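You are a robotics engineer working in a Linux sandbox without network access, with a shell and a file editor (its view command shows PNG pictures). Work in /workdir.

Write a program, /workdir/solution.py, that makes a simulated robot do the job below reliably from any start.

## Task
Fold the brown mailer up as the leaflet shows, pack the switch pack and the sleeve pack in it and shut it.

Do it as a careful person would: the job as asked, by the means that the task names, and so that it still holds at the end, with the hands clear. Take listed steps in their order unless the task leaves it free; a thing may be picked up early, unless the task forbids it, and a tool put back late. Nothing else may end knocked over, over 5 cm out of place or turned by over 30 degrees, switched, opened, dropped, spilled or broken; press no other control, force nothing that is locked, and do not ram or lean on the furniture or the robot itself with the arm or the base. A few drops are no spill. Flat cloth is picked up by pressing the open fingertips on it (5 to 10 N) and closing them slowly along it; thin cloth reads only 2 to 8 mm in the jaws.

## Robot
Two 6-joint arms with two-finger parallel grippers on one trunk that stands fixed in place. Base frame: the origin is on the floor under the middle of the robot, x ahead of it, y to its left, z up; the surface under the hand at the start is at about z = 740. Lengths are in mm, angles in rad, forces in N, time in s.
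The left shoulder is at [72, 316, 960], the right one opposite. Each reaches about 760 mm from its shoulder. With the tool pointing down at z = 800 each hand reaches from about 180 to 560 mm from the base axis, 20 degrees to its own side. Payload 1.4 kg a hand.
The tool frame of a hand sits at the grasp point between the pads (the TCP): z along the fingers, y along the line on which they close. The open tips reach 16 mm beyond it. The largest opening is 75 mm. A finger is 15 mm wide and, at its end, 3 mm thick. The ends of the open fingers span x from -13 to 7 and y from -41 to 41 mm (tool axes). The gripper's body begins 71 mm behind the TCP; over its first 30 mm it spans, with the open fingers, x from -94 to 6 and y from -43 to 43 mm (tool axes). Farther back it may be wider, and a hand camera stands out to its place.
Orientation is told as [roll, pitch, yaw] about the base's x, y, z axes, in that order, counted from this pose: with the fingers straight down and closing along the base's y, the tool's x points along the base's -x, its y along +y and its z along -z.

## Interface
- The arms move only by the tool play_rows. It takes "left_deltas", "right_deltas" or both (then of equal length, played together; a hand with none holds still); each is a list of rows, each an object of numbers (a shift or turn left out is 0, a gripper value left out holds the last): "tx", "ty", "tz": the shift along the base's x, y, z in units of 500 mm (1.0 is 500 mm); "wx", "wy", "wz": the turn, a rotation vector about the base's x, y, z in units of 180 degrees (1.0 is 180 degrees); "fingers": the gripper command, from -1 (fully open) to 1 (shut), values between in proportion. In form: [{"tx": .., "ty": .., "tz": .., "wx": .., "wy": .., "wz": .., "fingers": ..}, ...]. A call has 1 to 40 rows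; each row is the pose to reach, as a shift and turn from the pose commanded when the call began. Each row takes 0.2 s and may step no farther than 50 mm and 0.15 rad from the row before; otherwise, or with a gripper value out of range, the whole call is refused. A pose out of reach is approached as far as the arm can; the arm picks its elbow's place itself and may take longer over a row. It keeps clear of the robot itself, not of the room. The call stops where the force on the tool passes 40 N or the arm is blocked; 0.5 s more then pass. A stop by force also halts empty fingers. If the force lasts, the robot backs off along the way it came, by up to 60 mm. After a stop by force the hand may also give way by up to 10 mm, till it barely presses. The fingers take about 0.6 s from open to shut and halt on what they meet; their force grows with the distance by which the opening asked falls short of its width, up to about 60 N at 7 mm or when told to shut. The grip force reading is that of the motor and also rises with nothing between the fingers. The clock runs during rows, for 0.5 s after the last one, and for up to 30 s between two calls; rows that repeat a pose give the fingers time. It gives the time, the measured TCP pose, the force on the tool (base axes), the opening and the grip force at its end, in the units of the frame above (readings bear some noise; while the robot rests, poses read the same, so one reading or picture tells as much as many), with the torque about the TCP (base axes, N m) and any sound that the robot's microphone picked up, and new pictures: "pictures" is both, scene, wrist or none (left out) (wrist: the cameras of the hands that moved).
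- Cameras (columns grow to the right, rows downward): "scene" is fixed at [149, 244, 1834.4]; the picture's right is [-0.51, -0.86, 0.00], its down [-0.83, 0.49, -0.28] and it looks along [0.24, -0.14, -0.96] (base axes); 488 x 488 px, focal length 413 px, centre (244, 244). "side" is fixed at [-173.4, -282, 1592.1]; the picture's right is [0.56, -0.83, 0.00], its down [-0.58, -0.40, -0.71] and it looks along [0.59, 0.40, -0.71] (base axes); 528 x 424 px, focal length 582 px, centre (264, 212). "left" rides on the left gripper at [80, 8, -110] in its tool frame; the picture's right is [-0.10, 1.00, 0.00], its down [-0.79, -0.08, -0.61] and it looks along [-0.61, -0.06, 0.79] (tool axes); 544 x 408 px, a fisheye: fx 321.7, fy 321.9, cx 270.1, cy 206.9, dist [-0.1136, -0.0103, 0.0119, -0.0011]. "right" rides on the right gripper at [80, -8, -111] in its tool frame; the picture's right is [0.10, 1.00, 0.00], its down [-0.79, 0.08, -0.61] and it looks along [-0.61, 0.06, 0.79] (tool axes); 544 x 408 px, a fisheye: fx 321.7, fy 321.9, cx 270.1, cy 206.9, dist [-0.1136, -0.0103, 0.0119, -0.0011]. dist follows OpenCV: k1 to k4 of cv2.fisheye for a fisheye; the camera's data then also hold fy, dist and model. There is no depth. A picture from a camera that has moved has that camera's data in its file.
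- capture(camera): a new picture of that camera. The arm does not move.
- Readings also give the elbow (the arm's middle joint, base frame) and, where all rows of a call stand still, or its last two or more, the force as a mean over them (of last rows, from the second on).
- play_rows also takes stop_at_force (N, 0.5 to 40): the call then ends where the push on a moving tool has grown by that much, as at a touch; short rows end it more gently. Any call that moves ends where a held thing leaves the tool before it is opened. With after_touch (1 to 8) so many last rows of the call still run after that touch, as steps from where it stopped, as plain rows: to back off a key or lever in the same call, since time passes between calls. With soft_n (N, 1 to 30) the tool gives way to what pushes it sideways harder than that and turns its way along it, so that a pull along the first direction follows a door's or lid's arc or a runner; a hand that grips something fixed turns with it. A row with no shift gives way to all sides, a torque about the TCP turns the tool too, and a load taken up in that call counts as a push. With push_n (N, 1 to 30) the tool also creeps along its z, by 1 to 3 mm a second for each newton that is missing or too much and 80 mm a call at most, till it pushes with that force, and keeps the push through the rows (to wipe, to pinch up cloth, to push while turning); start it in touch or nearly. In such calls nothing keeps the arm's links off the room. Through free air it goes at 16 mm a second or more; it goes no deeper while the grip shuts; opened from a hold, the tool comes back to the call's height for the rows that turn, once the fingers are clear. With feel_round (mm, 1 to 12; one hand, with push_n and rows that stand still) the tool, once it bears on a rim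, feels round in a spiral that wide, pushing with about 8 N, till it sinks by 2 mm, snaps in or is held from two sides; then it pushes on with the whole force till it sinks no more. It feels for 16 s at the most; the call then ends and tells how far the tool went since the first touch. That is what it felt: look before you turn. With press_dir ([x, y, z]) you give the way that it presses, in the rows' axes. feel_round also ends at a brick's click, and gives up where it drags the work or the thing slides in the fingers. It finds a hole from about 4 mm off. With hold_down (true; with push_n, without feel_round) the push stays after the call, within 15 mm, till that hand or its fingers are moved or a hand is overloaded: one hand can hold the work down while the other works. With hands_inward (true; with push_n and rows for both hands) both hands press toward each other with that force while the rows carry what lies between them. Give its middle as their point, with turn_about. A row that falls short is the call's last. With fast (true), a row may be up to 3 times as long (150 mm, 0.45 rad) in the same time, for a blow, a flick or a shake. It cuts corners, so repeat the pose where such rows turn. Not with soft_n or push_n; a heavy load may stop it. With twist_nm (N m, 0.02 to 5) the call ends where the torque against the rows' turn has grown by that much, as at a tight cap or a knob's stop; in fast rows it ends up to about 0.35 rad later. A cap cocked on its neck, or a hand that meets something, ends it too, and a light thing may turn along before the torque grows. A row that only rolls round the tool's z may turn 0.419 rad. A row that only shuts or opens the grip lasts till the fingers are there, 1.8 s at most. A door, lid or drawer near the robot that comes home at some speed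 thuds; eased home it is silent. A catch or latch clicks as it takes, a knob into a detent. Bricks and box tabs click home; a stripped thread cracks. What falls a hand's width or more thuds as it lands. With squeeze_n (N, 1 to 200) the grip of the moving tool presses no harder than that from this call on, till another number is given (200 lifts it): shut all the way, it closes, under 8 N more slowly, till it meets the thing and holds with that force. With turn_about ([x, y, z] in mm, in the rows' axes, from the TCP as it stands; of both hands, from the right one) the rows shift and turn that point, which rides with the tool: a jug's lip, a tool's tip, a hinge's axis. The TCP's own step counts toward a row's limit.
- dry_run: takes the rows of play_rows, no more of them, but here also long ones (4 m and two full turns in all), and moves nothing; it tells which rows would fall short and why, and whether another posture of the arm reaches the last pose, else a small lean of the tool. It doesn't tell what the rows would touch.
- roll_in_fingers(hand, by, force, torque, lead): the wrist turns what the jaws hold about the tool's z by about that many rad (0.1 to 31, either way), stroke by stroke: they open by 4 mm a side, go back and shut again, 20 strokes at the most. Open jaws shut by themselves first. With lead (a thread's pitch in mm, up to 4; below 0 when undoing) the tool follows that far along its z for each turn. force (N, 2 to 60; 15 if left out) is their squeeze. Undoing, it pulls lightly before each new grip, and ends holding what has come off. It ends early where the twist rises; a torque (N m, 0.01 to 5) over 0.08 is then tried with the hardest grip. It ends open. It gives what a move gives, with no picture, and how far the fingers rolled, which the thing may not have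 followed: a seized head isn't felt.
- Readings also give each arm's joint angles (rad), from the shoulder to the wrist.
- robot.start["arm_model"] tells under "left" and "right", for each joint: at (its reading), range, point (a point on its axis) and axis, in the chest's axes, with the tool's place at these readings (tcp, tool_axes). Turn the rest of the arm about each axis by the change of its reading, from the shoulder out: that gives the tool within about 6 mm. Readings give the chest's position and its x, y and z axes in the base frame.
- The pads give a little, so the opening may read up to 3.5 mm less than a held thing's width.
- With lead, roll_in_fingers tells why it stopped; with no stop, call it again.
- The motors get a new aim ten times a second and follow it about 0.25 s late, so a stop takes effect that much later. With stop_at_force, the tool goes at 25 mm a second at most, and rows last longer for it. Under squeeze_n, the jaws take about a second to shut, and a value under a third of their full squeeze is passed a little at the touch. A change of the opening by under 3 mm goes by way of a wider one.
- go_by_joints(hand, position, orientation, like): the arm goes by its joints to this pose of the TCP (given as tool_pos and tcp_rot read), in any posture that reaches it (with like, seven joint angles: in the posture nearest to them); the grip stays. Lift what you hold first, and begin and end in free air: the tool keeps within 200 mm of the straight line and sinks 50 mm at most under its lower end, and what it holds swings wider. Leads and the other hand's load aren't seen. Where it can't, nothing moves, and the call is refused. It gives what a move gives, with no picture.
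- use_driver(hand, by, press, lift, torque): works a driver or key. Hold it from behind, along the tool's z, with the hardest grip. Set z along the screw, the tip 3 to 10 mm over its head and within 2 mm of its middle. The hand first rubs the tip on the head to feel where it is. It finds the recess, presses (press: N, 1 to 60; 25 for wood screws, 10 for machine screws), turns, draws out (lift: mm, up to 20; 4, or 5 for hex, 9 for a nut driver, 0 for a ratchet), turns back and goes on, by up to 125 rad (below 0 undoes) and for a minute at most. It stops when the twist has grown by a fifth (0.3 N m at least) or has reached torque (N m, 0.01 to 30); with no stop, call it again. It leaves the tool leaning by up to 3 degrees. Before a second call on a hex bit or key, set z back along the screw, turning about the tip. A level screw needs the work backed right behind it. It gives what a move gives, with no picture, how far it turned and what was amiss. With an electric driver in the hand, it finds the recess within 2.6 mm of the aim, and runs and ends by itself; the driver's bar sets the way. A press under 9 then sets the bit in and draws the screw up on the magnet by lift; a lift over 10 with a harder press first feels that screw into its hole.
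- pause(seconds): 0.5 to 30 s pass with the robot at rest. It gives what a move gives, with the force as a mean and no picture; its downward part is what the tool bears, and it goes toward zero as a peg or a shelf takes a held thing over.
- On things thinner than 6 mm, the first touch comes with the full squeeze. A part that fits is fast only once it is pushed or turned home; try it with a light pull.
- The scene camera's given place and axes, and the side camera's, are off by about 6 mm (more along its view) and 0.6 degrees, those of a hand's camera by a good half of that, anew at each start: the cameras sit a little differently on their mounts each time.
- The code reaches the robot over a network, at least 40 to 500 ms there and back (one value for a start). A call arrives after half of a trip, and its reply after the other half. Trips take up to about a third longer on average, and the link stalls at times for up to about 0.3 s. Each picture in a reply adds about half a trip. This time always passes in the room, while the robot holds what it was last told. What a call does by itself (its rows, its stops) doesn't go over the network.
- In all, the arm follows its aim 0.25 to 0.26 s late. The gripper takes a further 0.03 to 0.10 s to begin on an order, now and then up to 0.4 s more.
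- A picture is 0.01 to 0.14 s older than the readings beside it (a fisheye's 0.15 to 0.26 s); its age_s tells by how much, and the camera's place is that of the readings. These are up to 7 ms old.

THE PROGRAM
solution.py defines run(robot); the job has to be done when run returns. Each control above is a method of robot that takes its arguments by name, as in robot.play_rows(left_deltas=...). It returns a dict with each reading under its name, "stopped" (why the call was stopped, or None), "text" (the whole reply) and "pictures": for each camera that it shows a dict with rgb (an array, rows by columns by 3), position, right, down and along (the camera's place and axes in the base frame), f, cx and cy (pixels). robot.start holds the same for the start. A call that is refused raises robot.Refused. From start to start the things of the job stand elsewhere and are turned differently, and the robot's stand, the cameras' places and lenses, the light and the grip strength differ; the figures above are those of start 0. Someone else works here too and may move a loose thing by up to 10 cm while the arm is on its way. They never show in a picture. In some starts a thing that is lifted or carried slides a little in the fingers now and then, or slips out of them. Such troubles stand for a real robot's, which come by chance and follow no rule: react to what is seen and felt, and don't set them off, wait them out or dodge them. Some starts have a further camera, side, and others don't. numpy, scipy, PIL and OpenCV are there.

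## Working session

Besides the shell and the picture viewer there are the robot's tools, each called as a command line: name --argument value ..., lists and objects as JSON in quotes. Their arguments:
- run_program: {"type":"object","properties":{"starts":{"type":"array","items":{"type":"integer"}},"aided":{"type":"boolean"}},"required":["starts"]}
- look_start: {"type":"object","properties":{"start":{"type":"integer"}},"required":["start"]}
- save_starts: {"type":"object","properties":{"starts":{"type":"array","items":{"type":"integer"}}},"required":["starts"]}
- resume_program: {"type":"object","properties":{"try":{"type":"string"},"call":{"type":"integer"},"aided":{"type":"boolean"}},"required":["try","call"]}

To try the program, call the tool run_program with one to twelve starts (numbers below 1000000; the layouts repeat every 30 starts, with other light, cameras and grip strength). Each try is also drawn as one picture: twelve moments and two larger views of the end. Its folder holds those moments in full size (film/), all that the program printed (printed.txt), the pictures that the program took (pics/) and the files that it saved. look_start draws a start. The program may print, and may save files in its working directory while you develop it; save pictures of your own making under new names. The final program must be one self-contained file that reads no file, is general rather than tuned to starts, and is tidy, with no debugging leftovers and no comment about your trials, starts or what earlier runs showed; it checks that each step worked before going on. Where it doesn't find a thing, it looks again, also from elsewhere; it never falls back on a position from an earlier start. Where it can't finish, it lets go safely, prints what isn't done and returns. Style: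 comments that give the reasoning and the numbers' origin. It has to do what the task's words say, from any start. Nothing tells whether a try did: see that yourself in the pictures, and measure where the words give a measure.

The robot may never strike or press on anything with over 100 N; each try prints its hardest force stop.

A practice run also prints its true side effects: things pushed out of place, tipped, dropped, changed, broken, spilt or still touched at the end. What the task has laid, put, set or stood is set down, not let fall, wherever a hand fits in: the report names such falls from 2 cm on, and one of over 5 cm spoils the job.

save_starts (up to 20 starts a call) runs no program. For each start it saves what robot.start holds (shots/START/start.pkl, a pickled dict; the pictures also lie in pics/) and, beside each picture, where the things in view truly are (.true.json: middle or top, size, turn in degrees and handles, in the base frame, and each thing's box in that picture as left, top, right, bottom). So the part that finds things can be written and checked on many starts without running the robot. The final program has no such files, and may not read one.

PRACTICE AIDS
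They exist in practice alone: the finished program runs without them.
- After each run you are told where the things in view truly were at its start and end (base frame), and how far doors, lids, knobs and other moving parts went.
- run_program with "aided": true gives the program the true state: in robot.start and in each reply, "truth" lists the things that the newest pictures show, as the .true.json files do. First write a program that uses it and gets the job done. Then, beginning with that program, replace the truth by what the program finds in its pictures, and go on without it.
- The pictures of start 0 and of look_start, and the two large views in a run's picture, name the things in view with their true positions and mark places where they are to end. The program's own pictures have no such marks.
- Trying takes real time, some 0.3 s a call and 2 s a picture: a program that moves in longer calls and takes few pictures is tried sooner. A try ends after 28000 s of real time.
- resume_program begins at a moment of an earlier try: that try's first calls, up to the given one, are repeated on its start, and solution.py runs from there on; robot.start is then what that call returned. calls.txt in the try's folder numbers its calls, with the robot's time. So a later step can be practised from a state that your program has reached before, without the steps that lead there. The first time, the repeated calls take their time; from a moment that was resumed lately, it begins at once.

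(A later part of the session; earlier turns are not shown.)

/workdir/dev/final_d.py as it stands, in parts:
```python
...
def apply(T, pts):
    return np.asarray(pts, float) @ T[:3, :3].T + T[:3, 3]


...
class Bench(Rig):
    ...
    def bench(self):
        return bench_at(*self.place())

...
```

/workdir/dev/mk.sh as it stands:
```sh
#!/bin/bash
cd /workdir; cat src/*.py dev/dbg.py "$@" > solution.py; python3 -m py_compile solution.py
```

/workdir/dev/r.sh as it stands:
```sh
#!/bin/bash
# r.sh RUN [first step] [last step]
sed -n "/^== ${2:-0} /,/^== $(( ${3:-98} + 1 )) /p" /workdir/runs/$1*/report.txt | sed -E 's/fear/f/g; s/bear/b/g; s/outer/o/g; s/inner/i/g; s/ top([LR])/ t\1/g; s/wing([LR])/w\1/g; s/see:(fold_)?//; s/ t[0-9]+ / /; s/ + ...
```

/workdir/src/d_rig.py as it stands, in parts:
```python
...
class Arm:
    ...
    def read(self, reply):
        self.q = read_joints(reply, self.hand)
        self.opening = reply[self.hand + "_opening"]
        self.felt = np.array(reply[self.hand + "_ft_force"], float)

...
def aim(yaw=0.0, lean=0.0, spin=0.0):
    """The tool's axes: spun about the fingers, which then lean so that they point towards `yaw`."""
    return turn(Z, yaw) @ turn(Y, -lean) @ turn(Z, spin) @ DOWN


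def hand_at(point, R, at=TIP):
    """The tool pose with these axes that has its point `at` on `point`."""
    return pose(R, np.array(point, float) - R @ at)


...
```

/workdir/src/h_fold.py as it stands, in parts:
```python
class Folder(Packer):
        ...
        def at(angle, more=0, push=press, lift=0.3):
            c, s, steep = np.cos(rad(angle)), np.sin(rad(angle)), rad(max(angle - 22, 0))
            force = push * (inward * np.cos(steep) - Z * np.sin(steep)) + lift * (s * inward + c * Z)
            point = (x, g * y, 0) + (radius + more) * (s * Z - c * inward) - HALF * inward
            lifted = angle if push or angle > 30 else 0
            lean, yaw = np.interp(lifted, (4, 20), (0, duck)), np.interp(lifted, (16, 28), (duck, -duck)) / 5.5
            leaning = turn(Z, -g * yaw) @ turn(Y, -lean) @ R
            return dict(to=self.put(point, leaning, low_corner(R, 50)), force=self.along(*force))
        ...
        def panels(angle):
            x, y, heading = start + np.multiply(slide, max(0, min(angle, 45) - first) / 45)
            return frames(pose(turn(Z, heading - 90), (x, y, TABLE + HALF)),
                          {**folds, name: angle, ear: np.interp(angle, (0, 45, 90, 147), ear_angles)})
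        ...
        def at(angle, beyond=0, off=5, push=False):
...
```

```bash
cd /workdir; cat src/h_fold.py
```

```text
class Folder(Packer):
    """The folds. A crease springs back to 0.6 of the most that it was bent, and gets that far only if it is held
    for some 15 s. So every right angle is made by bending to about 150 degrees and waiting."""
    CREEP = 20
    tries = 0       # how often the step under way has failed

    # Lifting flat card off the table

    def pry_way(self, arm, x, y, radius, duck=0, press=4.4):
        """No finger gets under flat card. So the inner face of one open finger presses on the flap's edge, towards
        its crease at (x, y), and lifts it by friction: under 4 N the edge slips off, at 6 N it snaps away.
        It starts slowly, for the crease to yield. On a stiff crease the hand leans back by `duck` degrees as it
        rises: the tip's other corner then dips below the edge, and a turn of a few degrees hooks it under."""
        g = arm.sign
        inward, R = -g * Y, aim(-g * 90, 5, g * 90)

        def at(angle, more=0, push=press, lift=0.3):
            c, s, steep = np.cos(rad(angle)), np.sin(rad(angle)), rad(max(angle - 22, 0))
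            force = push * (inward * np.cos(steep) - Z * np.sin(steep)) + lift * (s * inward + c * Z)
            point = (x, g * y, 0) + (radius + more) * (s * Z - c * inward) - HALF * inward
            lifted = angle if push or angle > 30 else 0
            lean, yaw = np.interp(lifted, (4, 20), (0, duck)), np.interp(lifted, (16, 28), (duck, -duck)) / 5.5
            leaning = turn(Z, -g * yaw) @ turn(Y, -lean) @ R
            return dict(to=self.put(point, leaning, low_corner(R, 50)), force=self.along(*force))
        return [at(20, 14, 0, 0), at(0, 5, 0, 0), at(0, 5, 0, -2.5), at(0, 0, 4, -2.5), dict(at(0, lift=-1.5), rows=3),
                *[dict(at(a), rows=3 if a < 44 else 1) for a in range(4, 77, 4)], at(68, 14, 0, 0), at(68, 26, 0, 0)]

    def pry(self, arm, name, crease, least):
        """Pry till the flap stays up by at least this angle; each partial lift makes the next one easier.
        The joints' friction may eat a newton of the push, so that is raised if the edge keeps slipping off."""
        w = self.world
        for press in (4.4, 4.6, 5.0, 5.4):
            if w[name] >= least:
                return
            self.approach(arm, name, lambda: self.pry_way(arm, *crease)[0]["to"], 50, (0, 0, -12))
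            self.see(2, cameras=(arm.hand,))
            self.unsure = (name,)
            self.move(arm, *self.pry_way(arm, *crease, press=press))
            arm.task = None
            self.see(2, cameras=(arm.hand,), **{name: (least - 2, 15)})
        if w[name] < least:
            raise Trouble("the flap does not come up")

    # Front and back wall

    def edge_grip(self, arm, F, u, v, slant, flip):
        """The jaws on the panel with the frame F at (u, v), coming in from the arm's side, `slant` degrees askew."""
        z = np.array([arm.sign * np.cos(rad(slant)), -np.sign(v) * np.sin(rad(slant)), 0])
        R = np.c_[np.cross(Z, z), Z, z]
        return F @ hand_at((-arm.sign * u, v, 0), R * [-1, -1, 1] if R[1, 0] * v * flip > 0 else R)

    def wall_way(self, arm, name):
        """A wall is stiffer than the blank is heavy, so it is twisted up by its ear while the hand presses down
        through it. To keep the wrist in its range the ear is bent along, and over the first 45 degrees the blank
        slides round. Gives the panels and the tool pose, each as a function of the wall's angle."""
        slant, flip, u, ear_angles, slide = {("back", "L"): (36, 1, 120, (56, 25, 0, -23), (5, 5, -20)),
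                                             ("front", "R"): (40, -1, 112, (42, 35, 0, -22), (5, -15, -12)),
                                             ("front", "L"): (36, 1, 120, (10, 8, 0, -22), (0, 0, 0))}[name, arm.tag]
        w, ear, start, first = self.world, name[0] + "ear" + arm.tag, self.place(), self.world[name]
        folds, v = {n: w[n] for n in NAMES[1:]}, 94.5 if name == "back" else -94.5

        def panels(angle):
            x, y, heading = start + np.multiply(slide, max(0, min(angle, 45) - first) / 45)
            return frames(pose(turn(Z, heading - 90), (x, y, TABLE + HALF)),
                          {**folds, name: angle, ear: np.interp(angle, (0, 45, 90, 147), ear_angles)})
        return panels, lambda angle: self.edge_grip(arm, panels(angle)[ear], u, v, slant, flip)

    def fold_wall(self, arm, name, wish, top):
        """Twist a wall to `top`. Bent to its limit and held there, it then stays anywhere from 72 to 88 degrees."""
        w, other, ear = self.world, self.other(arm), name[0] + "ear" + arm.tag
        crease, lying, full = (82 if name == "back" else -82, 90, 52.3), w[name] < 35, top > 140
        if not lying and not full:
            return
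        panels, tool = self.wall_way(arm, name)
        angles = [a for a in (20, 45, 70, 100, 125) if w[name] < a < top] + [w[name], top]
        self.bring(np.add(wish, (0, 0, -20 * min(w[name] / 45, 1) * (name == "back"))),
                   poses_of(arm, [tool(w[name]) @ pose(None, -50 * Z), *map(tool, angles),
                                  *(self.pry_way(arm, *crease)[::11] if lying else ())])
                   + poses_of(other, [self.flap_pose(other)]),
                   [apply(F, OUTLINES[n]) for a in angles for n, F in panels(a).items()])
        self.hold_flap(other)
        if w[name] < 15:
            self.pry(arm, ear, crease, 30)
        else:
            self.see(2)
        first, (panels, tool) = w[name], self.wall_way(arm, name)
        # The jaws open no wider than keeps the lower finger off the table.
        self.approach(arm, "ear", lambda: tool(first), {"back": 44, "front": 24}[name] if lying else 31)
        self.move(arm, tool(first), speed=50)
        self.pinch(arm)
        arm.way_out, self.unsure = (30, (0, 0, -45)), (name, ear)
        if lying:
            self.watch(other)
        last = 73 if full else 60
        try:
            self.move(arm, *[dict(to=tool(a), force=-min(9, 2 + a / 12) * Z) for a in np.linspace(first, top, 14)])
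            if arm.opening < 0.6:
                raise Trouble("the ear slipped out of the jaws")
            if full:
                # The crease takes 0.8 N m, under which the wrist gives way by 5 degrees: ask for that much more.
                arm.trim[3:] = np.clip(arm.shortfall()[3:], -0.11, 0.11)
                self.move(arm, dict(force=-10 * Z, rows=2))
                self.wait(1.5 * self.CREEP)
                arm.trim[3:] = 0
            self.move(arm, *[dict(to=tool(a), force=-(a - last + 10) / 9 * Z) for a in np.linspace(top, last, 10)])
        finally:
            M = panels(last)["floor"]
            w.expect(x=(M[0, 3], 10), y=(M[1, 3], 10), yaw=(deg(np.arctan2(M[1, 0], M[0, 0])), 6),
                     **{name: (75 if full else 54, 5), ear: (0 if full else 15, 10)})
        self.watch(arm)
        # On the way the side flap bends the far ear back a little, and the gripper's body does so to the wing.
        bent = [name[0] + "ear" + other.tag] * full + ["wing" + arm.tag] * (name == "back")
        self.see(**{part: (-9, 8) for part in bent})
        if w[name] < (66 if full else 38):
            raise Trouble(f"the {name} wall stays at {w[name]:.0f} degrees")

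    # Ears and wings

    def sweep_way(self, arm, name):
        """A shut fingertip pushes an ear or a wing round its crease. Gives the ways there and back."""
        g, w = arm.sign, self.world
        # Where it pushes, how far round, and the hand's yaw, lean and spin at first and at last. It comes in well
        # behind the card: a nearly stretched arm may be 10 mm off, and a tip that meets the edge sticks there.
        u, v, top, behind, early, late = {"bear": (126, 82, 150, 35, (-85, 50, 90), (-20, 48, 35)),
                                          "fear": (126, -82, 150, 21, (-55, 32, 60), (-75, 30, 60)),
                                          "wing": (118, 162, 158, 26, (-75, 65, 90), (-20, 65, 50))}[name[:4]]

        def at(angle, beyond=0, off=5, push=False):
            turned = np.clip((angle - 20) / 80, 0, 1)
            # An ear rises as it turns. A tip that rose less would drag the loose back wall upright, so it rises more.
            wall = w["back"] + (name[:4] == "bear") * turned * (69 - w["back"])
            F = w.panels(back=wall, **{name: angle})[name]
            R = self.bench()[:3, :3] @ aim(*(early + turned * np.subtract(late, early)) * (g, 1, g))
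            force = 0.8 + (name[:4] == "wing") * max(angle - 110, 0) / 25
            point = apply(F, (-g * (u + beyond), v, -5)) - (off - 5) * F[:3, 2] * (1, 1, 0)
            return dict(to=hand_at(point, R), force=push * force * F[:3, 2])
        first = w[name]
        pushing = [at(a, push=True) for a in np.linspace(first, top, 12)]
        return ([at(first, 46 * (first < 40), behind), at(first, 1, behind), *pushing, dict(pushing[-1], rows=2)],
                [at(120), at(95), at(70), at(60, 8, 20)])

    def sweep(self, arm, name, wait):
        there, back = self.sweep_way(arm, name)
        self.approach(arm, name, lambda: there[0]["to"], 0, (0, 0, 0))
        arm.way_out, self.unsure = (0, (0, 0, -50)), (name,)
        self.move(arm, *there, speed=70)
        self.wait(wait)
        self.move(arm, *back, speed=100)
        arm.task = None
        self.world.expect(**{name: (86, 6)})

    def lean_back(self, arm):
        """Push the back wall outwards, to where the lid's weight then keeps it."""
        g, w = arm.sign, self.world

        def at(angle, off):
            point = apply(w.panels(back=angle)["back"], (-g * 48, 99, off))
            return hand_at(point, self.bench()[:3, :3] @ aim(-g * 30, 51, g * 65))
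        self.approach(arm, "back wall", lambda: at(88, 12), 0, (0, 0, -15))
        self.move(arm, at(88, 5), dict(to=at(71, 4), force=self.along(6, 0, 0)), dict(rows=3), at(88, 12), speed=30)
        w.expect(back=(72, 3))

    def fold_ear(self, arm, wall, x):
        """An ear's lower edge would dig into the side flap if its wall stood upright, so the other hand holds
        the front wall at 75 degrees; the lid's weight does that for the back wall."""
        w, other, ear = self.world, self.other(arm), wall[0] + "ear" + arm.tag
        self.bring((x, 0, 0), poses_of(arm, self.sweep_way(arm, ear)[0]) + poses_of(other, [self.front_pose(other)]))
        self.watch(arm)
        self.hold_front(other, 75)
        self.see(3, cameras=(arm.hand,))
        if wall == "back" and (self.tries or w["back"] > 81):
            self.lean_back(arm)
        before = self.place()
        self.sweep(arm, ear, 0.6 * self.CREEP)
        self.watch(arm)
        w.loosen(back=4)
        self.see(2, (ear,), (arm.hand,))
        if w[ear] < 60:
            raise Trouble("the ear still stands out")
        # With card behind it, a folded ear's angle hardly shows. But a clean sweep shifts the blank by under 4 mm.
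        if self.tries < 2 and (w[wall] > 81 or np.linalg.norm((self.place() - before)[:2]) > 6):
            raise Trouble("the ear has caught on its way round")

    # Side walls

    def ear_pose(self, arm, angle):
        w, ear = self.world, "bear" + arm.tag
        fold = w.panels(back=angle)[ear] @ inv(w.panels(back=90, **{ear: 90})[ear])
        return fold @ self.put((25, arm.sign * 90, 36), aim(0, 44))

    def right_back(self, arm):
        """Pull the back wall upright by its ear: the ear's corner would jam the side wall's fold below 85 degrees."""
        w = self.world
        self.approach(arm, "back ear", lambda: self.ear_pose(arm, w["back"]), 30, (0, 0, -45))
        self.move(arm, self.ear_pose(arm, w["back"]), speed=50)
        self.pinch(arm)
        self.move(arm, *[self.ear_pose(arm, a) for a in np.linspace(w["back"], 91, 4)],
                  dict(force=self.along(-1.5, 0, -4), rows=3))
        self.watch(arm)
        self.see(2, cameras=(arm.hand,), back=(88, 4))

    def roll_stop(self, arm, y, height, opening, tilt=0, force=(0, 0)):
        """The inner finger's tip at this place across the box; the outer finger is `opening` farther out."""
        g = arm.sign
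        return dict(to=self.put((-7, g * y, height), turn(X, -g * tilt) @ aim(0, 31), TIP - g * opening / 2 * Y),
                    open=opening, force=self.along(0, g * force[0], force[1]))

    def roll_way(self, arm):
        """The shut fingers slip under the pried flap and raise it. They open as they go, so that the outer finger
        keeps the outer wall upright while the inner one curls the inner wall over the ears and down."""
        at = functools.partial(self.roll_stop, arm)

        def raised(angle, tilt, opening=0, radius=100):
            c, s = np.cos(rad(angle)), np.sin(rad(angle))
            return at(93.2 + radius * c + 4 * s, HALF + radius * s, opening, tilt)

        def astride(angle):
            a, tilt = rad(angle - 3), min(104 - angle, 50)
            across, up = np.cos(a) - np.cos(rad(tilt)), np.sin(a) + np.sin(rad(tilt))
            return at(93.2 + 53 * across, HALF + 53 * up, 53, tilt)
        outer = self.world["outer" + arm.tag]
        if outer > 30:      # it has sprung open again and hovers over the ears: take it between the open fingers
            way = [astride(a) for a in np.linspace(max(outer - 12, 36), 90, 7)]
            return [dict(way[0], to=way[0]["to"] @ pose(None, -60 * Z)), *way, at(48, 55, 56), at(51, 45, 56),
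                    at(56, 35, 54), at(62, 30, 48)]
        return [at(240, 22, 0, 50), at(228, 8, 0, 50), at(202, 8, 0, 50), raised(15, 50, 0, 105), raised(30, 45),
                *[raised(45 + 50 * s, 38 * (1 - s), 75 * s) for s in np.linspace(0, 1, 11)],
                at(66, 96, 75), at(52, 80, 75), at(49, 64, 75), at(51, 45, 69), at(56, 35, 58), at(62, 30, 48)]

    def latch(self, arm):
        """The tabs meet the floor 17 degrees short of upright and would wedge there, so the walls are pinched
        together low down. A light grip then lets the inner wall be stroked down into the slots."""
        at = functools.partial(self.roll_stop, arm)
        if arm.miss()[2] > 14:
            raise Trouble("the inner wall does not go down")
        lowest = at(65, 13, 36, force=(1, -2))
        self.move(arm, at(64, 20, 40, force=(1, -2)), lowest, dict(lowest, rows=4),
                  at(74, 13, 22), at(80, 13, 15), at(89, 13, 0), dict(rows=4), speed=40)
        if not 6 < arm.opening < 12:
            raise Trouble(f"the side wall is {arm.opening} mm thick")
        self.move(arm, dict(open=0, rows=5), dict(force=-12 * Z, rows=4), squeeze_n=4)
        self.move(arm, dict(open=0, force=-8 * Z, rows=4), squeeze_n=200)
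        # Stiff jaws don't ease off by themselves. Set a little apart and canted, they press as lightly, with the
        # inner finger's tip alone.
        for tilt in (-8.5, -10.5):
            if "click" not in self.heard:
                self.move(arm, dict(at(85, 13, 12, -2), rows=4), at(85, 20, 12, -2), dict(at(85, 20, 12, tilt), rows=4),
                          at(85, 20, 12, tilt, (0, -8)), dict(at(85, 9, 12, tilt, (0, -8)), speed=20),
                          dict(force=-12 * Z, rows=3), at(85, 10, 12, -2))

    def seat(self, arm):
        """Press on the side wall's top till its tabs have clicked and are right home."""
        for x, force in ((-15, 21), (-25, 24), (-5, 27)):
            top = self.press_pose((x, arm.sign * 89.5, 63), aim(0, 31), 0)
            self.approach(arm, "top", lambda: top, 0, top[2, :3] * 18)
            self.move(arm, shifted(top, 7 * Z))
            self.settle(arm)
            self.move(arm, top, dict(force=-force * Z, rows=8), dict(force=-force * Z, rows=3), speed=30)
            self.release(arm)
            if "click" in self.heard:
                return
        raise Trouble("the tabs do not click home")

    def fold_side(self, arm):
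        w, other, t = self.world, self.other(arm), arm.tag
        crease = -7, 157.6, 63, 22
        home = {part + t: (angle, 0.3) for part, angle in dict(fear=90, bear=90, outer=90, top=86, inner=94).items()}
        walled = other.tag in self.latched
        self.bring((405, 0, 0), poses_of(arm, self.pry_way(arm, *crease)[::11] + self.roll_way(arm)[1::3])
                   + (self.side_hold(other) if walled else poses_of(other, [self.front_pose(other)])),
                   by=other if walled else None)
        self.watch(arm)
        if 30 < w["outer" + t] < 80 and not walled:
            self.right_back(other)
        self.hold_side(other, 12) if walled else self.hold_front(other, 89)
        self.see(3, cameras=(arm.hand,))
        if w["outer" + t] <= 30:
            self.pry(arm, "top" + t, crease, 11 - max(w["outer" + t], 0))
            if w["back"] < (84 if walled else 89):
                self.right_back(arm)
        if w["outer" + t] < 80:
            self.approach(arm, "side flap's edge", lambda: self.roll_way(arm)[0]["to"],
                          self.roll_way(arm)[0]["open"], (0, 0, 0))
            self.heard, self.unsure, arm.way_out = "", ("side" + t,), (30, (-18, 0, -72))
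            self.move(arm, *self.roll_way(arm), speed=60)
            w.expect(**home)
            self.latch(arm)
            self.watch(arm)
            self.see(3, () if "click" in self.heard else self.unsure, ("scene", arm.hand))
        if w["outer" + t] < 80:
            raise Trouble("the side wall springs open")
        self.unsure = ("side" + t,)
        self.seat(arm)
        w.expect(**home)
        self.latched += t

    # The lid's flaps

    def tuck_pose(self, arm, angle, lid):
        return self.edge_grip(arm, self.world.panels(tuck=angle, lid=lid)["tuck"], 56, 252, 40, -1)

    def fold_tuck(self, arm):
        """Twist the tuck flap over. The lid is bent back meanwhile, which spares the wrist a quarter of the turn."""
        w, other = self.world, self.other(arm)

        def way():
            return [dict(to=self.tuck_pose(arm, a, -a / 4.4), force=self.along(min(a / 15, 4), 0, -2))
                    for a in np.linspace(w["tuck"], 115, 12)]

        def grip():
            return self.tuck_pose(arm, w["tuck"], w["lid"])
        if w["tuck"] > 45:
            return
        self.bring((395, 0, -12), poses_of(arm, [grip() @ pose(None, -45 * Z), *way()[::-2]]) + self.side_hold(other),
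                   [self.card(lid=-15)], by=other)
        self.watch(arm)
        self.hold_side(other, 12)
        self.see(3)
        self.approach(arm, "tuck flap", grip, 34, (0, 0, -48))
        self.move(arm, grip(), speed=50)
        self.pinch(arm)
        self.unsure = ("tuck",)
        self.move(arm, *way())
        self.wait(self.CREEP)
        self.move(arm, *[self.tuck_pose(arm, *angles) for angles in ((95, -15), (80, -8), (62, -3))], speed=60)
        w.expect(tuck=(60, 7), lid=(-3, 4))
        self.watch(arm)
        self.see(2, ("tuck",))
        if w["tuck"] <= 45:
            raise Trouble(f"the tuck flap stays at {w['tuck']:.0f} degrees")

    def fold_wing(self, arm):
        """A wing has to stay at 87 degrees or so, else it lands on the side wall."""
        w, other, name = self.world, self.other(arm), "wing" + arm.tag
        self.bring((408, 0, 0), poses_of(arm, self.sweep_way(arm, name)[0][::3]) + self.side_hold(other), by=other)
        self.watch(arm)
        self.hold_side(other)
        self.see(3)
        for _ in range(2):
            self.sweep(arm, name, self.CREEP)
            self.watch(arm)
            self.see(2, (name,))
            if w[name] > 84:
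                return
        if w[name] < 78:
            raise Trouble(f"the wing stays at {w[name]:.0f} degrees")

    # The lid

    def ridge_stop(self, arm, angle, force=0.0):
        """A shut finger laid across the ridge between the lid and the tuck flap, its tip 22 mm beyond it."""
        g, tilt = arm.sign, np.interp(angle, (0, 22), (38, 58))
        ridge = apply(inv(self.bench()) @ self.world.panels(lid=angle, back=91)["lid"], (-g * 4, 227, -2))
        point = ridge + turn(Y, -max(tilt, angle)) @ (-22 * Z) + turn(Y, -tilt) @ (4 * X)
        R = turn(Y, -tilt) @ aim(-g * 90, 18)
        return dict(to=self.put(point, R, TIP + 4 * X), force=self.along(-force / 5 * (angle < 40), 0, -force))

    def crease_lid(self, arm):
        """Bend the lid over from its ridge; the push is straight down, so the box needs no holding.
        It goes as far as the tuck flap lets it before that lands on the front wall."""
        w = self.world

        def way():
            first = w["lid"] + w["back"] - 91
            return [self.ridge_stop(arm, first)] + [self.ridge_stop(arm, a, min(5, 1 + a / 5))
                                                    for a in (5, 15, 25, 35, 45, 55, 65, 73, 80) if a > first]
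        if w["lid"] > 40:
            return
        self.bring((408, 0, 0), poses_of(arm, way()) + self.closing_poses(arm), by=self.other(arm))
        self.watch(self.other(arm), arm)
        self.see(3)
        self.approach(arm, "lid", lambda: way()[0]["to"], 0, way()[0]["to"][:3, :3].T @ self.along(12, 0, 14))
        self.unsure = ("lid",)
        self.move(arm, *way(), speed=40)
        self.wait(self.CREEP)
        self.move(arm, *[self.ridge_stop(arm, *stop) for stop in ((72, 3), (62, 1), (50, 0), (40, 0))], speed=60)
        w.expect(lid=(49, 8), back=(91, 1))
        w.loosen(tuck=6)
        self.watch(arm)
        self.see(6, ("lid",))
        if w["lid"] <= 40:
            raise Trouble(f"the lid stays at {w['lid']:.0f} degrees")

    def wedge_stop(self, arm, lid, tuck, on, opening=None, tilt=None, force=(0, 0)):
        """The open hand astride the ridge, one finger at the lid and one at the tuck flap. The finger `on` that
        panel touches it; with no opening and tilt given, both touch."""
        g, F = arm.sign, self.world.panels(lid=lid, tuck=tuck)
        points = {name: apply(inv(self.bench()) @ F[name], (-g * 8, v, -2))
                  for name, v in (("lid", 189), ("tuck", 263.5))}
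        span = points["lid"] - points["tuck"]
        opening = min(np.linalg.norm(span), 75) if opening is None else opening
        R = turn(Y, -(deg(np.arctan2(span[2], span[0])) if tilt is None else tilt)) @ aim(-g * 90, 36)
        side = np.sign(R[0, 1]) * (1 if on == "lid" else -1)
        return dict(to=self.put(points[on], R, TIP + (4, side * opening / 2, 0)), open=opening,
                    force=self.along(force[0], 0, force[1]))

    def closing_way(self, arm):
        """One finger bends the tuck flap under till it lies on the wings. The jaws then keep it there and take the
        lid down till the flap's edge is behind the front wall. Last, the other finger presses the lid home."""
        lid, tuck, at = self.world["lid"], self.world["tuck"], functools.partial(self.wedge_stop, arm)
        lid = max(lid, 45)
        return ([at(lid, tuck - 25, "tuck", 60, 45)]
                + [at(lid - a / 15, tuck + a, "tuck", 60, 45, (a / 26, 0)) for a in np.linspace(0, 118 - tuck, 7)],
                [at(lid - 2, 116, "tuck", 52, force=(2.1, 0)), dict(at(lid - 1, 114, "tuck", force=(1.9, 0)), rows=4),
                 at(60, 114, "tuck", force=(1.7, -1)), at(69, 114, "tuck", force=(1.2, -2))],
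                [at(70, 100, "lid", 52, 18, (0, -2)), at(76, 100, "lid", 56, 8, (0, -3))],
                [at(84, 100, "lid", 56, -6, (0, -7)), at(92, 100, "lid", 56, -10, (0, -12))])

    def backstop_pose(self, arm, gap=0, height=0):
        """An open hand set on the table so that one finger stands just behind the back wall, past its middle.
        The arms come close there, so with each new try it stays farther to its own side."""
        return self.press_pose((110 + gap, arm.sign * (12 * self.tries - 26), height), aim(-arm.sign * 90, 42), 56)

    def closing_poses(self, arm):
        other = self.other(arm)
        return (poses_of(arm, [part[k] for part in self.closing_way(arm) for k in (0, -1)])
                + poses_of(other, [self.backstop_pose(other, 34, 20)]))

    def tuck_in(self, arm):
        other = self.other(arm)
        self.watch(arm, opening=60)
        self.approach(other, "backstop", lambda: self.backstop_pose(other, 15, 20), 56, (0, 0, 0))
        other.way_out = 56, other.goal[:3, :3].T @ self.along(15, other.sign * 40, 25)
        self.move(other, self.backstop_pose(other, 7, 7), speed=50)
        self.settle(other)
        self.move(other, self.backstop_pose(other, 0, 5), self.backstop_pose(other), dict(force=-7 * Z), speed=30)
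        *ways, press = self.closing_way(arm)
        self.approach(arm, "lid", lambda: ways[0][0]["to"], 60, (0, 0, 0))
        arm.way_out = 60, press[-1]["to"][2, :3] * 70
        self.settle(arm, within=2)
        for stops in ways:
            self.move(arm, *stops, speed=40)
        self.world.expect(lid=(82, 5), tuck=(97, 5))
        self.rest(other)

    def shut_lid(self, arm):
        w, self.unsure = self.world, ("closure",)
        if w["lid"] < 72 or w["tuck"] < 75:
            self.tuck_in(arm)
        else:
            self.approach(arm, "lid", lambda: self.closing_way(arm)[-1][0]["to"], 56, (-24, 0, -32))
        self.move(arm, *self.closing_way(arm)[-1], speed=40)
        self.wait(self.CREEP)
        w.expect(lid=(90, 4), tuck=(89, 3))
        self.watch(arm, self.other(arm))
        self.see(6, self.unsure, ("scene", *HANDS))
        if w["lid"] > 72:       # the last few degrees show only from the side
            self.watch(arm, self.other(arm), level=True)
            self.see(lid=(89, 5), tuck=(91, 2))
        if w["lid"] + w["back"] < 176 or w["tuck"] < 80:
            raise Trouble(f"the lid stays at {w['lid']:.0f} degrees and its flap at {w['tuck']:.0f}")

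    # Steps and their failure

    def attempt(self, what, step, *args):
        """Do a step. Each step starts from what is seen and raises Trouble unless it sees or feels that it worked."""
        for tries in range(4):
            self.tries = tries
            try:
                if tries:
                    self.recover()
                self.unsure = ()
                if self.measured == len(self.arms):
                    self.mind_packs()
                return step(*args)
            except Exception as trouble:    # also a refused call, or a plan that can't be computed from what is seen
                print(f"{what}: {trouble}")
        raise Trouble(what)

    def with_both(self, action):
        """Each arm does this, the one that holds the box down last. If the first is hemmed in, it waits its turn."""
        first, second = sorted(self.arms.values(), key=lambda arm: np.linalg.norm(arm.force))
        try:
            action(first)
        except Trouble:
            action(second)
            action(first)
        else:
            action(second)

    def recover(self):
        """Let go, stand back and look at everything anew."""
        self.with_both(self.release)
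        if self.measured < len(self.arms):
            return
        self.with_both(self.watch)
        self.world.loosen(**{name: 5 for name in ("front", "back", "lid") if self.world[name] > 20})
        self.see(8, doubt=self.unsure)

    def steps(self):
        """The job in the leaflet's order. A wall's wished place is where the wrist has most room for its twist.
        The right wrist can lift the front wall off the table but not bend it fully, so the left one takes over."""
        L, R = self.left, self.right
        return [("find the things", self.survey),
                *[(f"measure the {arm.hand} arm", self.calibrate, arm) for arm in (L, R)],
                *[(f"lay the {name} aside", self.lay_aside, name) for name in PACKS],
                ("fold the back wall", self.fold_wall, L, "back", (400, 30, 35), 152),
                ("lift the front wall", self.fold_wall, R, "front", (430, 15, 18), 105),
                ("fold the front wall", self.fold_wall, L, "front", (428, 4, 7), 151),
                *[(f"fold the {arm.hand} {wall} ear", self.fold_ear, arm, wall, x)
                  for arm, x in ((L, 414), (R, 400)) for wall in ("back", "front")],
                *[(f"fold the {arm.hand} side wall", self.fold_side, arm) for arm in (R, L)],
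                ("pack the switch pack", self.pack, "switch pack", 3),
                ("pack the sleeve pack", self.pack, "sleeve pack", 21),
                ("fold the tuck flap", self.fold_tuck, L),
                *[(f"fold the {arm.hand} wing", self.fold_wing, arm) for arm in (L, R)],
                ("crease the lid", self.crease_lid, L),
                ("shut the lid", self.shut_lid, L)]

    def work(self):
        steps = self.steps()
        try:
            while steps:
                self.attempt(*steps[0])
                steps.pop(0)
            print("The mailer is folded, packed and shut.")
        except Trouble:
            print("Not done:", "; ".join(step[0] for step in steps))
        for action in (self.release, self.rest):
            try:
                self.with_both(action)
            except Exception as trouble:
                print(f"clear the hands: {trouble}")


def run(robot):
    Folder(robot).work()
```

```bash
cd /workdir; python3 - <<'E'
p='src/h_fold.py'; s=open(p).read()
old=s[s.index("            # An ear rises as it turns."):s.index("        pushing = [at(a, push=True)")]
new='''            # An ear rises as it turns. A tip that rose less would drag the loose back wall upright, so it rises more.
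            wall, low = w["back"] + (name[:4] == "bear") * turned * (69 - w["back"]), 0
            # The right one was not bent with its wall and is stiffer. Pushed high up, it would tip the wall and the
            # blank till its lower edge sticks, so the tip stays low and far out till it is half way round.
            if name == "bearR":
                wall, low = np.interp(angle, (0, 20, 55, 115), (wall, 78, 78, 69)), np.interp(angle, (55, 115), (1, 0))
            F = w.panels(back=wall, **{name: angle})[name]
            R = self.bench()[:3, :3] @ aim(*(early + turned * np.subtract(late, early)) * (g, 1, g))
            force = 0.8 + (name[:4] == "wing") * max(angle - 110, 0) / 25
            point = apply(F, (-g * (u + 4 * low + beyond), v - 11 * low, -5)) - (off - 5) * F[:3, 2] * (1, 1, 0)
            return dict(to=hand_at(point, R), force=push * force * F[:3, 2])
        # A half folded ear hardly shows against the card behind it, so its sweep always starts from outside.
        first = w[name] if name[:4] == "wing" else min(w[name], 0)
'''
s=s.replace(old,new); open(p,'w').write(s)
E
sed -i 's/(wall, 78, 78, 69)), np.interp/(wall, 78, 78, 69)), np.interp/' src/h_fold.py; awk 'length>120' src/*.py; sed -n 121,152p src/h_fold.py; for r in 121_start179 121_start170 121_start175; do bash dev/r.sh $r 8 11 | head -24; done
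```

```text
    def sweep_way(self, arm, name):
        """A shut fingertip pushes an ear or a wing round its crease. Gives the ways there and back."""
        g, w = arm.sign, self.world
        # Where it pushes, how far round, and the hand's yaw, lean and spin at first and at last. It comes in well
        # behind the card: a nearly stretched arm may be 10 mm off, and a tip that meets the edge sticks there.
        u, v, top, behind, early, late = {"bear": (126, 82, 150, 35, (-85, 50, 90), (-20, 48, 35)),
                                          "fear": (126, -82, 150, 21, (-55, 32, 60), (-75, 30, 60)),
                                          "wing": (118, 162, 158, 26, (-75, 65, 90), (-20, 65, 50))}[name[:4]]

        def at(angle, beyond=0, off=5, push=False):
            turned = np.clip((angle - 20) / 80, 0, 1)
            # An ear rises as it turns. A tip that rose less would drag the loose back wall upright, so it rises more.
            wall, low = w["back"] + (name[:4] == "bear") * turned * (69 - w["back"]), 0
            # The right one was not bent with its wall and is stiffer. Pushed high up, it would tip the wall and the
            # blank till its lower edge sticks, so the tip stays low and far out till it is half way round.
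            if name == "bearR":
                wall, low = np.interp(angle, (0, 20, 55, 115), (wall, 78, 78, 69)), np.interp(angle, (55, 115), (1, 0))
            F = w.panels(back=wall, **{name: angle})[name]
            R = self.bench()[:3, :3] @ aim(*(early + turned * np.subtract(late, early)) * (g, 1, g))
            force = 0.8 + (name[:4] == "wing") * max(angle - 110, 0) / 25
            point = apply(F, (-g * (u + 4 * low + beyond), v - 11 * low, -5)) - (off - 5) * F[:3, 2] * (1, 1, 0)
            return dict(to=hand_at(point, R), force=push * force * F[:3, 2])
        # A half folded ear hardly shows against the card behind it, so its sweep always starts from outside.
        first = w[name] if name[:4] == "wing" else min(w[name], 0)
        pushing = [at(a, push=True) for a in np.linspace(first, top, 12)]
        return ([at(first, 46 * (first < 40), behind), at(first, 1, behind), *pushing, dict(pushing[-1], rows=2)],
                [at(120), at(95), at(70), at(60, 8, 20)])

    def sweep(self, arm, name, wait):
        there, back = self.sweep_way(arm, name)
        self.approach(arm, name, lambda: there[0]["to"], 0, (0, 0, 0))
        arm.way_out, self.unsure = (0, (0, 0, -50)), (name,)
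== 8 fold the left back ear
199 drag 0.94 407,-1,1 e(-4,7,1) 
206 ear 0.85 407,-0,1 e(-4,8,1) lid=-0
210 top L (47,65,34) m(2,4,1) op0.0 407,-0,1 e(-5,8,1) back=71 bL=148
214 ear 0.91 407,0,1 e(-5,8,1) bL=88/84
ck 215 t456
== 9 fold the left front ear
219 ear 0.90 407,0,1 e(-5,8,1) bL=88/83
223 top L (-42,64,30) m(-1,3,-2) op0.3 407,0,1 e(-5,8,2) fL=156
227 ear 0.92 409,1,1 e(-3,8,2) bL=88/82 fL=94/87
ck 228 t487
== 10 fold the right back ear
237 ear 0.92 410,0,0 e(-2,7,1) bL=88/83 fL=94/87
241 top R (48,-68,32) m(3,-7,-1) op0.1 410,0,0 e(-9,-3,-4) back=84 bR=117
245 ear FAIL 410,0,0 e(-9,-3,-3) back=83/72 bL=88/83 bR=71/86 fL=94/87
!! fold the right back ear: the mailer does not look as it should
250 recover 0.89 411,5,2 e(-4,8,1) bL=88/84 bR=71/84 fL=94/86
258 ear 0.96 412,4,3 e(-4,7,2) bR=71/84 fL=94/86
265 top R (46,-64,33) m(1,-2,0) op0.0 412,4,3 e(-4,7,1) back=67 bR=145
269 ear 0.94 413,4,3 e(-3,7,1) bR=87 fL=94/86
ck 270 t595
== 11 fold the right front ear
274 ear 0.90 413,4,3 e(-3,7,1) fL=94/85
278 top R (-41,-63,29) m(0,-1,-3) op0.0 413,4,3 e(-4,7,1) fR=153
== 8 fold the left back ear
223 drag 0.93 418,-1,1 e(4,-5,-1) 
230 ear 0.90 416,0,1 e(3,-5,-1) front=76 lid=-0
234 top L (46,65,32) m(1,4,-1) op0.0 416,0,1 e(3,-5,-1) back=72 bL=146
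238 ear 0.91 416,1,1 e(2,-3,-1) bL=87/85
ck 239 t496
== 9 fold the left front ear
243 ear 0.91 416,0,1 e(2,-4,-1) 
247 top L (-41,63,31) m(1,2,-1) op0.0 416,0,1 e(2,-4,-1) fL=154
251 ear 0.92 417,0,0 e(4,-4,-2) fL=93/86
ck 252 t527
== 10 fold the right back ear
261 ear 0.92 419,-1,1 e(5,-5,-1) fL=93/86
265 top R (46,-66,33) m(1,-4,-1) op0.0 419,-1,1 e(4,-6,-1) bR=146
269 ear 0.93 419,-0,1 e(4,-5,-1) bR=87 fL=93/85
ck 270 t576
== 11 fold the right front ear
274 ear 0.93 419,0,1 e(4,-4,-1) fL=93/84
278 top R (-42,-62,30) m(-1,0,-2) op0.1 419,0,1 e(3,-4,-1) fR=159
282 ear 0.92 421,-2,1 e(5,-6,-1) fL=93/84 fR=96/86
ck 283 t607
== 12 fold the right side wall
== 8 fold the left back ear
180 drag 0.91 408,3,-1 e(-5,-0,0) 
187 ear 0.88 407,4,-1 e(-7,1,1) front=76 lid=-0
191 top L (45,66,34) m(0,5,0) op0.0 407,4,-1 e(-6,1,1) back=72 bL=144
195 ear 0.87 406,3,-2 e(-8,0,0) bL=86
ck 196 t405
== 9 fold the left front ear
200 ear 0.87 406,3,-1 e(-8,0,1) 
204 top L (-40,64,30) m(1,3,-1) op0.0 406,3,-1 e(-8,0,1) fL=153
208 ear 0.88 407,4,-1 e(-7,1,1) fL=92/87
ck 209 t435
== 10 fold the right back ear
218 ear 0.89 409,2,-1 e(-5,-0,1) fL=92/86
222 top R (47,-67,30) m(2,-5,-3) op0.0 409,2,-1 e(-5,-1,1) bR=150
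226 ear 0.90 407,3,-1 e(-7,-0,0) bR=90 fL=92/86
ck 227 t483
== 11 fold the right front ear
236 drag 0.94 415,-1,0 e(-5,-0,0) fL=92/88
243 ear 0.90 414,-1,0 e(-5,0,0) fL=92/88
247 top R (-41,-62,29) m(0,-1,-2) op0.0 414,-1,0 e(-5,0,0) fR=153
251 ear 0.89 414,-2,0 e(-5,-1,0) fL=92/87 fR=92/89
ck 252 t538
== 12 fold the right side wall
```

```bash
cd /workdir; bash dev/mk.sh
```

```text
(no output)
```

run_program --starts '[196,199,179,182,195,181,204,205,206,207,208,209]' --aided true

```text
start 196: the program ran to its end; ended at 1365 s after 544 calls; force stops 0; side effects: none; picture: runs/127_start196/film.png
truly, at the start (base frame, mm): brown mailer middle [485.0, 55.0, 742.0], turned 30.0 degrees; switch pack middle [375.0, -273.0, 749.0], turned -75.0 degrees; brown mailer inside top [483.0, 58.0, 743.0], turned 30.0 degrees; sleeve pack middle [466.0, 409.0, 748.0], turned -170.0 degrees; brown mailer left inner wall middle [319.0, -40.0, 742.0], turned to -0.0 degrees (shut 90.0, open 0.0); brown mailer left wall top middle [348.0, -24.0, 742.0], turned to -0.0 degrees (shut 90.0, open 0.0); brown mailer left outer wall middle [377.0, -7.0, 742.0], turned to -0.0 degrees (shut 90.0, open 0.0); brown mailer left back ear middle [342.0, 72.0, 742.0], turned to -0.0 degrees (shut 90.0, open 0.0); brown mailer left front ear middle [428.0, -77.0, 742.0], turned to -0.0 degrees (shut 90.0, open 0.0); brown mailer tuck flap middle [358.0, 275.0, 741.0], turned to 0.0 degrees (shut 90.0, open 0.0); brown mailer left lid wing middle [308.0, 153.0, 742.0], turned to -0.0 degrees (shut 90.0, open 0.0); brown mailer back wall middle [441.0, 130.0, 742.0], turned to -0.0 degrees (shut 90.0, open 0.0); brown mailer front wall middle [528.0, -21.0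, 742.0], turned to -0.0 degrees (shut 90.0, open 0.0); brown mailer lid middle [399.0, 204.0, 742.0], turned to 0.0 degrees (shut 90.0, open 0.0); brown mailer right lid wing middle [489.0, 257.0, 742.0], turned to -0.0 degrees (shut 90.0, open 0.0)
truly, at the end (base frame, mm): brown mailer middle [428.0, -9.0, 741.0], turned -94.0 degrees; scrap tray middle [505.0, -540.0, 754.0], turned -90.0 degrees; rusty switch middle [410.0, -650.0, 744.0], turned -85.0 degrees; brown mailer right wall top middle [422.0, -99.0, 803.0], turned to 89.0 degrees (shut 90.0, open 0.0); brown mailer right front ear middle [388.0, -97.0, 773.0], turned to 89.5 degrees (shut 90.0, open 0.0); brown mailer right outer wall middle [422.0, -102.0, 772.0], turned to 89.5 degrees (shut 90.0, open 0.0); brown mailer left front ear middle [400.0, 83.0, 773.0], turned to 89.5 degrees (shut 90.0, open 0.0); brown mailer left wall top middle [434.0, 81.0, 803.0], turned to 88.5 degrees (shut 90.0, open 0.0); brown mailer right inner wall middle [423.0, -95.0, 773.0], turned to 90.3 degrees (shut 90.0, open 0.0); brown mailer left outer wall middle [434.0, 85.0, 772.0], turned to 89.5 degrees (shut 90.0, open 0.0); brown mailer left inner wall middle [433.0, 78.0, 773.0], turned to 90.8 degrees (shut 90.0, open 0.0); brown mailer left lid wing middle [434.0, 73.0, 778.0], turned to 90.9 degrees (shut 90.0, open 0.0); switch lead middle [555.0, -637.0, 742.0]; bright switch middle [550.0, -675.0, 744.0], turned -96.0 degrees; brown mailer front wall middle [369.0, -5.0, 772.0], turned to 85.1 degrees (shut 90.0, open 0.0); brown mailer tuck flap middle [374.0, -5.0, 771.0], turned to 88.1 degrees (shut 90.0, open 0.0)
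truly, parts that move: brown mailer left inner wall turns from 90 (shut) to 0 (open) degrees: -0 at the start, -0 to 109.9 on the way, 90.8 at the end; brown mailer left wall top turns from 90 (shut) to 0 (open) degrees: -0 at the start, -0.9 to 92.6 on the way, 88.5 at the end; brown mailer left outer wall turns from 90 (shut) to 0 (open) degrees: -0 at the start, -0.3 to 90 on the way, 89.5 at the end; brown mailer left back ear turns from 90 (shut) to 0 (open) degrees: -0 at the start, -23.4 to 147.8 on the way, 89.5 at the end; brown mailer left front ear turns from 90 (shut) to 0 (open) degrees: -0 at the start, -24.7 to 157.4 on the way, 89.5 at the end; brown mailer tuck flap turns from 90 (shut) to 0 (open) degrees: 0 at the start, 0 to 115.3 on the way, 88.1 at the end; brown mailer left lid wing turns from 90 (shut) to 0 (open) degrees: -0 at the start, -40.4 to 152.1 on the way, 90.9 at the end; brown mailer back wall turns from 90 (shut) to 0 (open) degrees: -0 at the start, -0.2 to 147.4 on the way, 91 at the end
The mailer is folded, packed and shut.

start 199: the program ran to its end; ended at 1181 s after 519 calls; force stops 0; side effects: none; picture: runs/127_start199/film.png
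truly, at the start (base frame, mm): brown mailer middle [545.0, 37.0, 742.0], turned 54.0 degrees; switch pack middle [554.0, -392.0, 749.0], turned -56.0 degrees; brown mailer inside top [542.0, 39.0, 743.0], turned 54.0 degrees; sleeve pack middle [435.0, 346.0, 748.0], turned 82.0 degrees; brown mailer tuck flap middle [340.0, 186.0, 741.0], turned to 0.0 degrees (shut 90.0, open 0.0); brown mailer left lid wing middle [344.0, 54.0, 742.0], turned to -0.0 degrees (shut 90.0, open 0.0); brown mailer lid middle [406.0, 138.0, 742.0], turned to 0.0 degrees (shut 90.0, open 0.0); brown mailer left back ear middle [409.0, -6.0, 742.0], turned to -0.0 degrees (shut 90.0, open 0.0); brown mailer back wall middle [475.0, 88.0, 742.0], turned to -0.0 degrees (shut 90.0, open 0.0); brown mailer right lid wing middle [466.0, 223.0, 742.0], turned to -0.0 degrees (shut 90.0, open 0.0); brown mailer right back ear middle [543.0, 180.0, 742.0], turned to -0.0 degrees (shut 90.0, open 0.0); brown mailer left outer wall middle [473.0, -64.0, 742.0], turned to -0.0 degrees (shut 90.0, open 0.0); brown mailer left wall top middle [453.0, -91.0, 742.0], turned to -0.0 degrees (shut 90.0, open 0.0); brown mailer left inner wall middle [433.0, -118.0, 742.0], turned to -0.0 degrees (shut 90.0, open 0.0); scrap tray middle [505.0, -590.0, 754.0], turned -90.0 degrees; rusty switch middle [410.0, -700.0, 744.0], turned -85.0 degrees
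truly, at the end (base frame, mm): brown mailer middle [409.0, 0.0, 741.0], turned -92.0 degrees; scrap tray middle [505.0, -590.0, 754.0], turned -90.0 degrees; brown mailer left wall top middle [412.0, 90.0, 803.0], turned to 89.6 degrees (shut 90.0, open 0.0); brown mailer right wall top middle [407.0, -90.0, 803.0], turned to 89.7 degrees (shut 90.0, open 0.0); rusty switch middle [410.0, -700.0, 744.0], turned -85.0 degrees; brown mailer left outer wall middle [412.0, 94.0, 772.0], turned to 89.5 degrees (shut 90.0, open 0.0); brown mailer right outer wall middle [407.0, -93.0, 772.0], turned to 89.5 degrees (shut 90.0, open 0.0); brown mailer left inner wall middle [412.0, 87.0, 773.0], turned to 89.7 degrees (shut 90.0, open 0.0); brown mailer right inner wall middle [407.0, -86.0, 773.0], turned to 89.6 degrees (shut 90.0, open 0.0); brown mailer right lid wing middle [408.0, -81.0, 778.0], turned to 91.8 degrees (shut 90.0, open 0.0); switch lead middle [555.0, -687.0, 742.0]; brown mailer front wall middle [352.0, 2.0, 772.0], turned to 88.9 degrees (shut 90.0, open 0.0); brown mailer tuck flap middle [355.0, 2.0, 771.0], turned to 88.4 degrees (shut 90.0, open 0.0); brown mailer lid middle [410.0, 0.0, 800.0], turned to 91.2 degrees (shut 90.0, open 0.0)
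truly, parts that move: brown mailer tuck flap turns from 90 (shut) to 0 (open) degrees: 0 at the start, 0 to 117.4 on the way, 88.4 at the end; brown mailer left lid wing turns from 90 (shut) to 0 (open) degrees: -0 at the start, -37.1 to 154.9 on the way, 92.7 at the end; brown mailer lid turns from 90 (shut) to 0 (open) degrees: 0 at the start, -22.9 to 91.2 on the way, 91.2 at the end; brown mailer left back ear turns from 90 (shut) to 0 (open) degrees: -0 at the start, -22.9 to 153.3 on the way, 89.5 at the end; brown mailer back wall turns from 90 (shut) to 0 (open) degrees: -0 at the start, -0.1 to 147.4 on the way, 91.2 at the end; brown mailer right lid wing turns from 90 (shut) to 0 (open) degrees: -0 at the start, -0 to 153.8 on the way, 91.8 at the end; brown mailer right back ear turns from 90 (shut) to 0 (open) degrees: -0 at the start, -27.4 to 144.7 on the way, 89.4 at the end; brown mailer left outer wall turns from 90 (shut) to 0 (open) degrees: -0 at the start, -0.2 to 90.4 on the way, 89.5 at the end
The mailer is folded, packed and shut.

start 179: the program ran to its end; ended at 1217 s after 526 calls; force stops 0; side effects: none; picture: runs/127_start179/film.png
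truly, at the start (base frame, mm): brown mailer middle [354.0, 57.0, 741.0], turned -83.0 degrees; switch pack middle [412.0, -296.0, 749.0], turned -151.0 degrees; brown mailer inside top [358.0, 58.0, 743.0], turned -83.0 degrees; sleeve pack middle [442.0, 360.0, 748.0], turned -74.0 degrees; brown mailer right front ear middle [284.0, -68.0, 741.0], turned to -0.0 degrees (shut 90.0, open 0.0); brown mailer front wall middle [268.0, 46.0, 741.0], turned to 0.0 degrees (shut 90.0, open 0.0); brown mailer right outer wall middle [370.0, -66.0, 741.0], turned to -0.0 degrees (shut 90.0, open 0.0); brown mailer right wall top middle [374.0, -99.0, 741.0], turned to 0.0 degrees (shut 90.0, open 0.0); brown mailer right inner wall middle [379.0, -132.0, 741.0], turned to 0.0 degrees (shut 90.0, open 0.0); brown mailer right back ear middle [454.0, -46.0, 741.0], turned to 0.0 degrees (shut 90.0, open 0.0); brown mailer left front ear middle [255.0, 160.0, 741.0], turned to -0.0 degrees (shut 90.0, open 0.0); brown mailer back wall middle [441.0, 68.0, 741.0], turned to -0.0 degrees (shut 90.0, open 0.0); brown mailer left outer wall middle [339.0, 180.0, 741.0], turned to -0.0 degrees (shut 90.0, open 0.0); brown mailer left inner wall middle [330.0, 247.0, 741.0], turned to 0.0 degrees (shut 90.0, open 0.0); brown mailer left wall top middle [334.0, 214.0, 741.0], turned to 0.0 degrees (shut 90.0, open 0.0); brown mailer right lid wing middle [539.0, -24.0, 741.0], turned to 0.0 degrees (shut 90.0, open 0.0)
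truly, at the end (base frame, mm): brown mailer middle [434.0, -18.0, 741.0], turned -98.0 degrees; scrap tray middle [455.0, -540.0, 754.0], turned -90.0 degrees; rusty switch middle [360.0, -650.0, 744.0], turned -85.0 degrees; brown mailer right wall top middle [421.0, -107.0, 803.0], turned to 86.3 degrees (shut 90.0, open 0.0); brown mailer right outer wall middle [421.0, -111.0, 772.0], turned to 89.6 degrees (shut 90.0, open 0.0); switch lead middle [505.0, -637.0, 742.0]; brown mailer right inner wall middle [422.0, -104.0, 773.0], turned to 93.0 degrees (shut 90.0, open 0.0); brown mailer left wall top middle [448.0, 71.0, 803.0], turned to 86.2 degrees (shut 90.0, open 0.0); bright switch middle [500.0, -675.0, 744.0], turned -96.0 degrees; brown mailer left outer wall middle [448.0, 74.0, 772.0], turned to 89.6 degrees (shut 90.0, open 0.0); brown mailer left inner wall middle [447.0, 67.0, 773.0], turned to 93.1 degrees (shut 90.0, open 0.0); brown mailer lid middle [435.0, -18.0, 800.0], turned to 91.3 degrees (shut 90.0, open 0.0); brown mailer front wall middle [378.0, -10.0, 772.0], turned to 89.1 degrees (shut 90.0, open 0.0); brown mailer tuck flap middle [381.0, -10.0, 771.0], turned to 88.3 degrees (shut 90.0, open 0.0)
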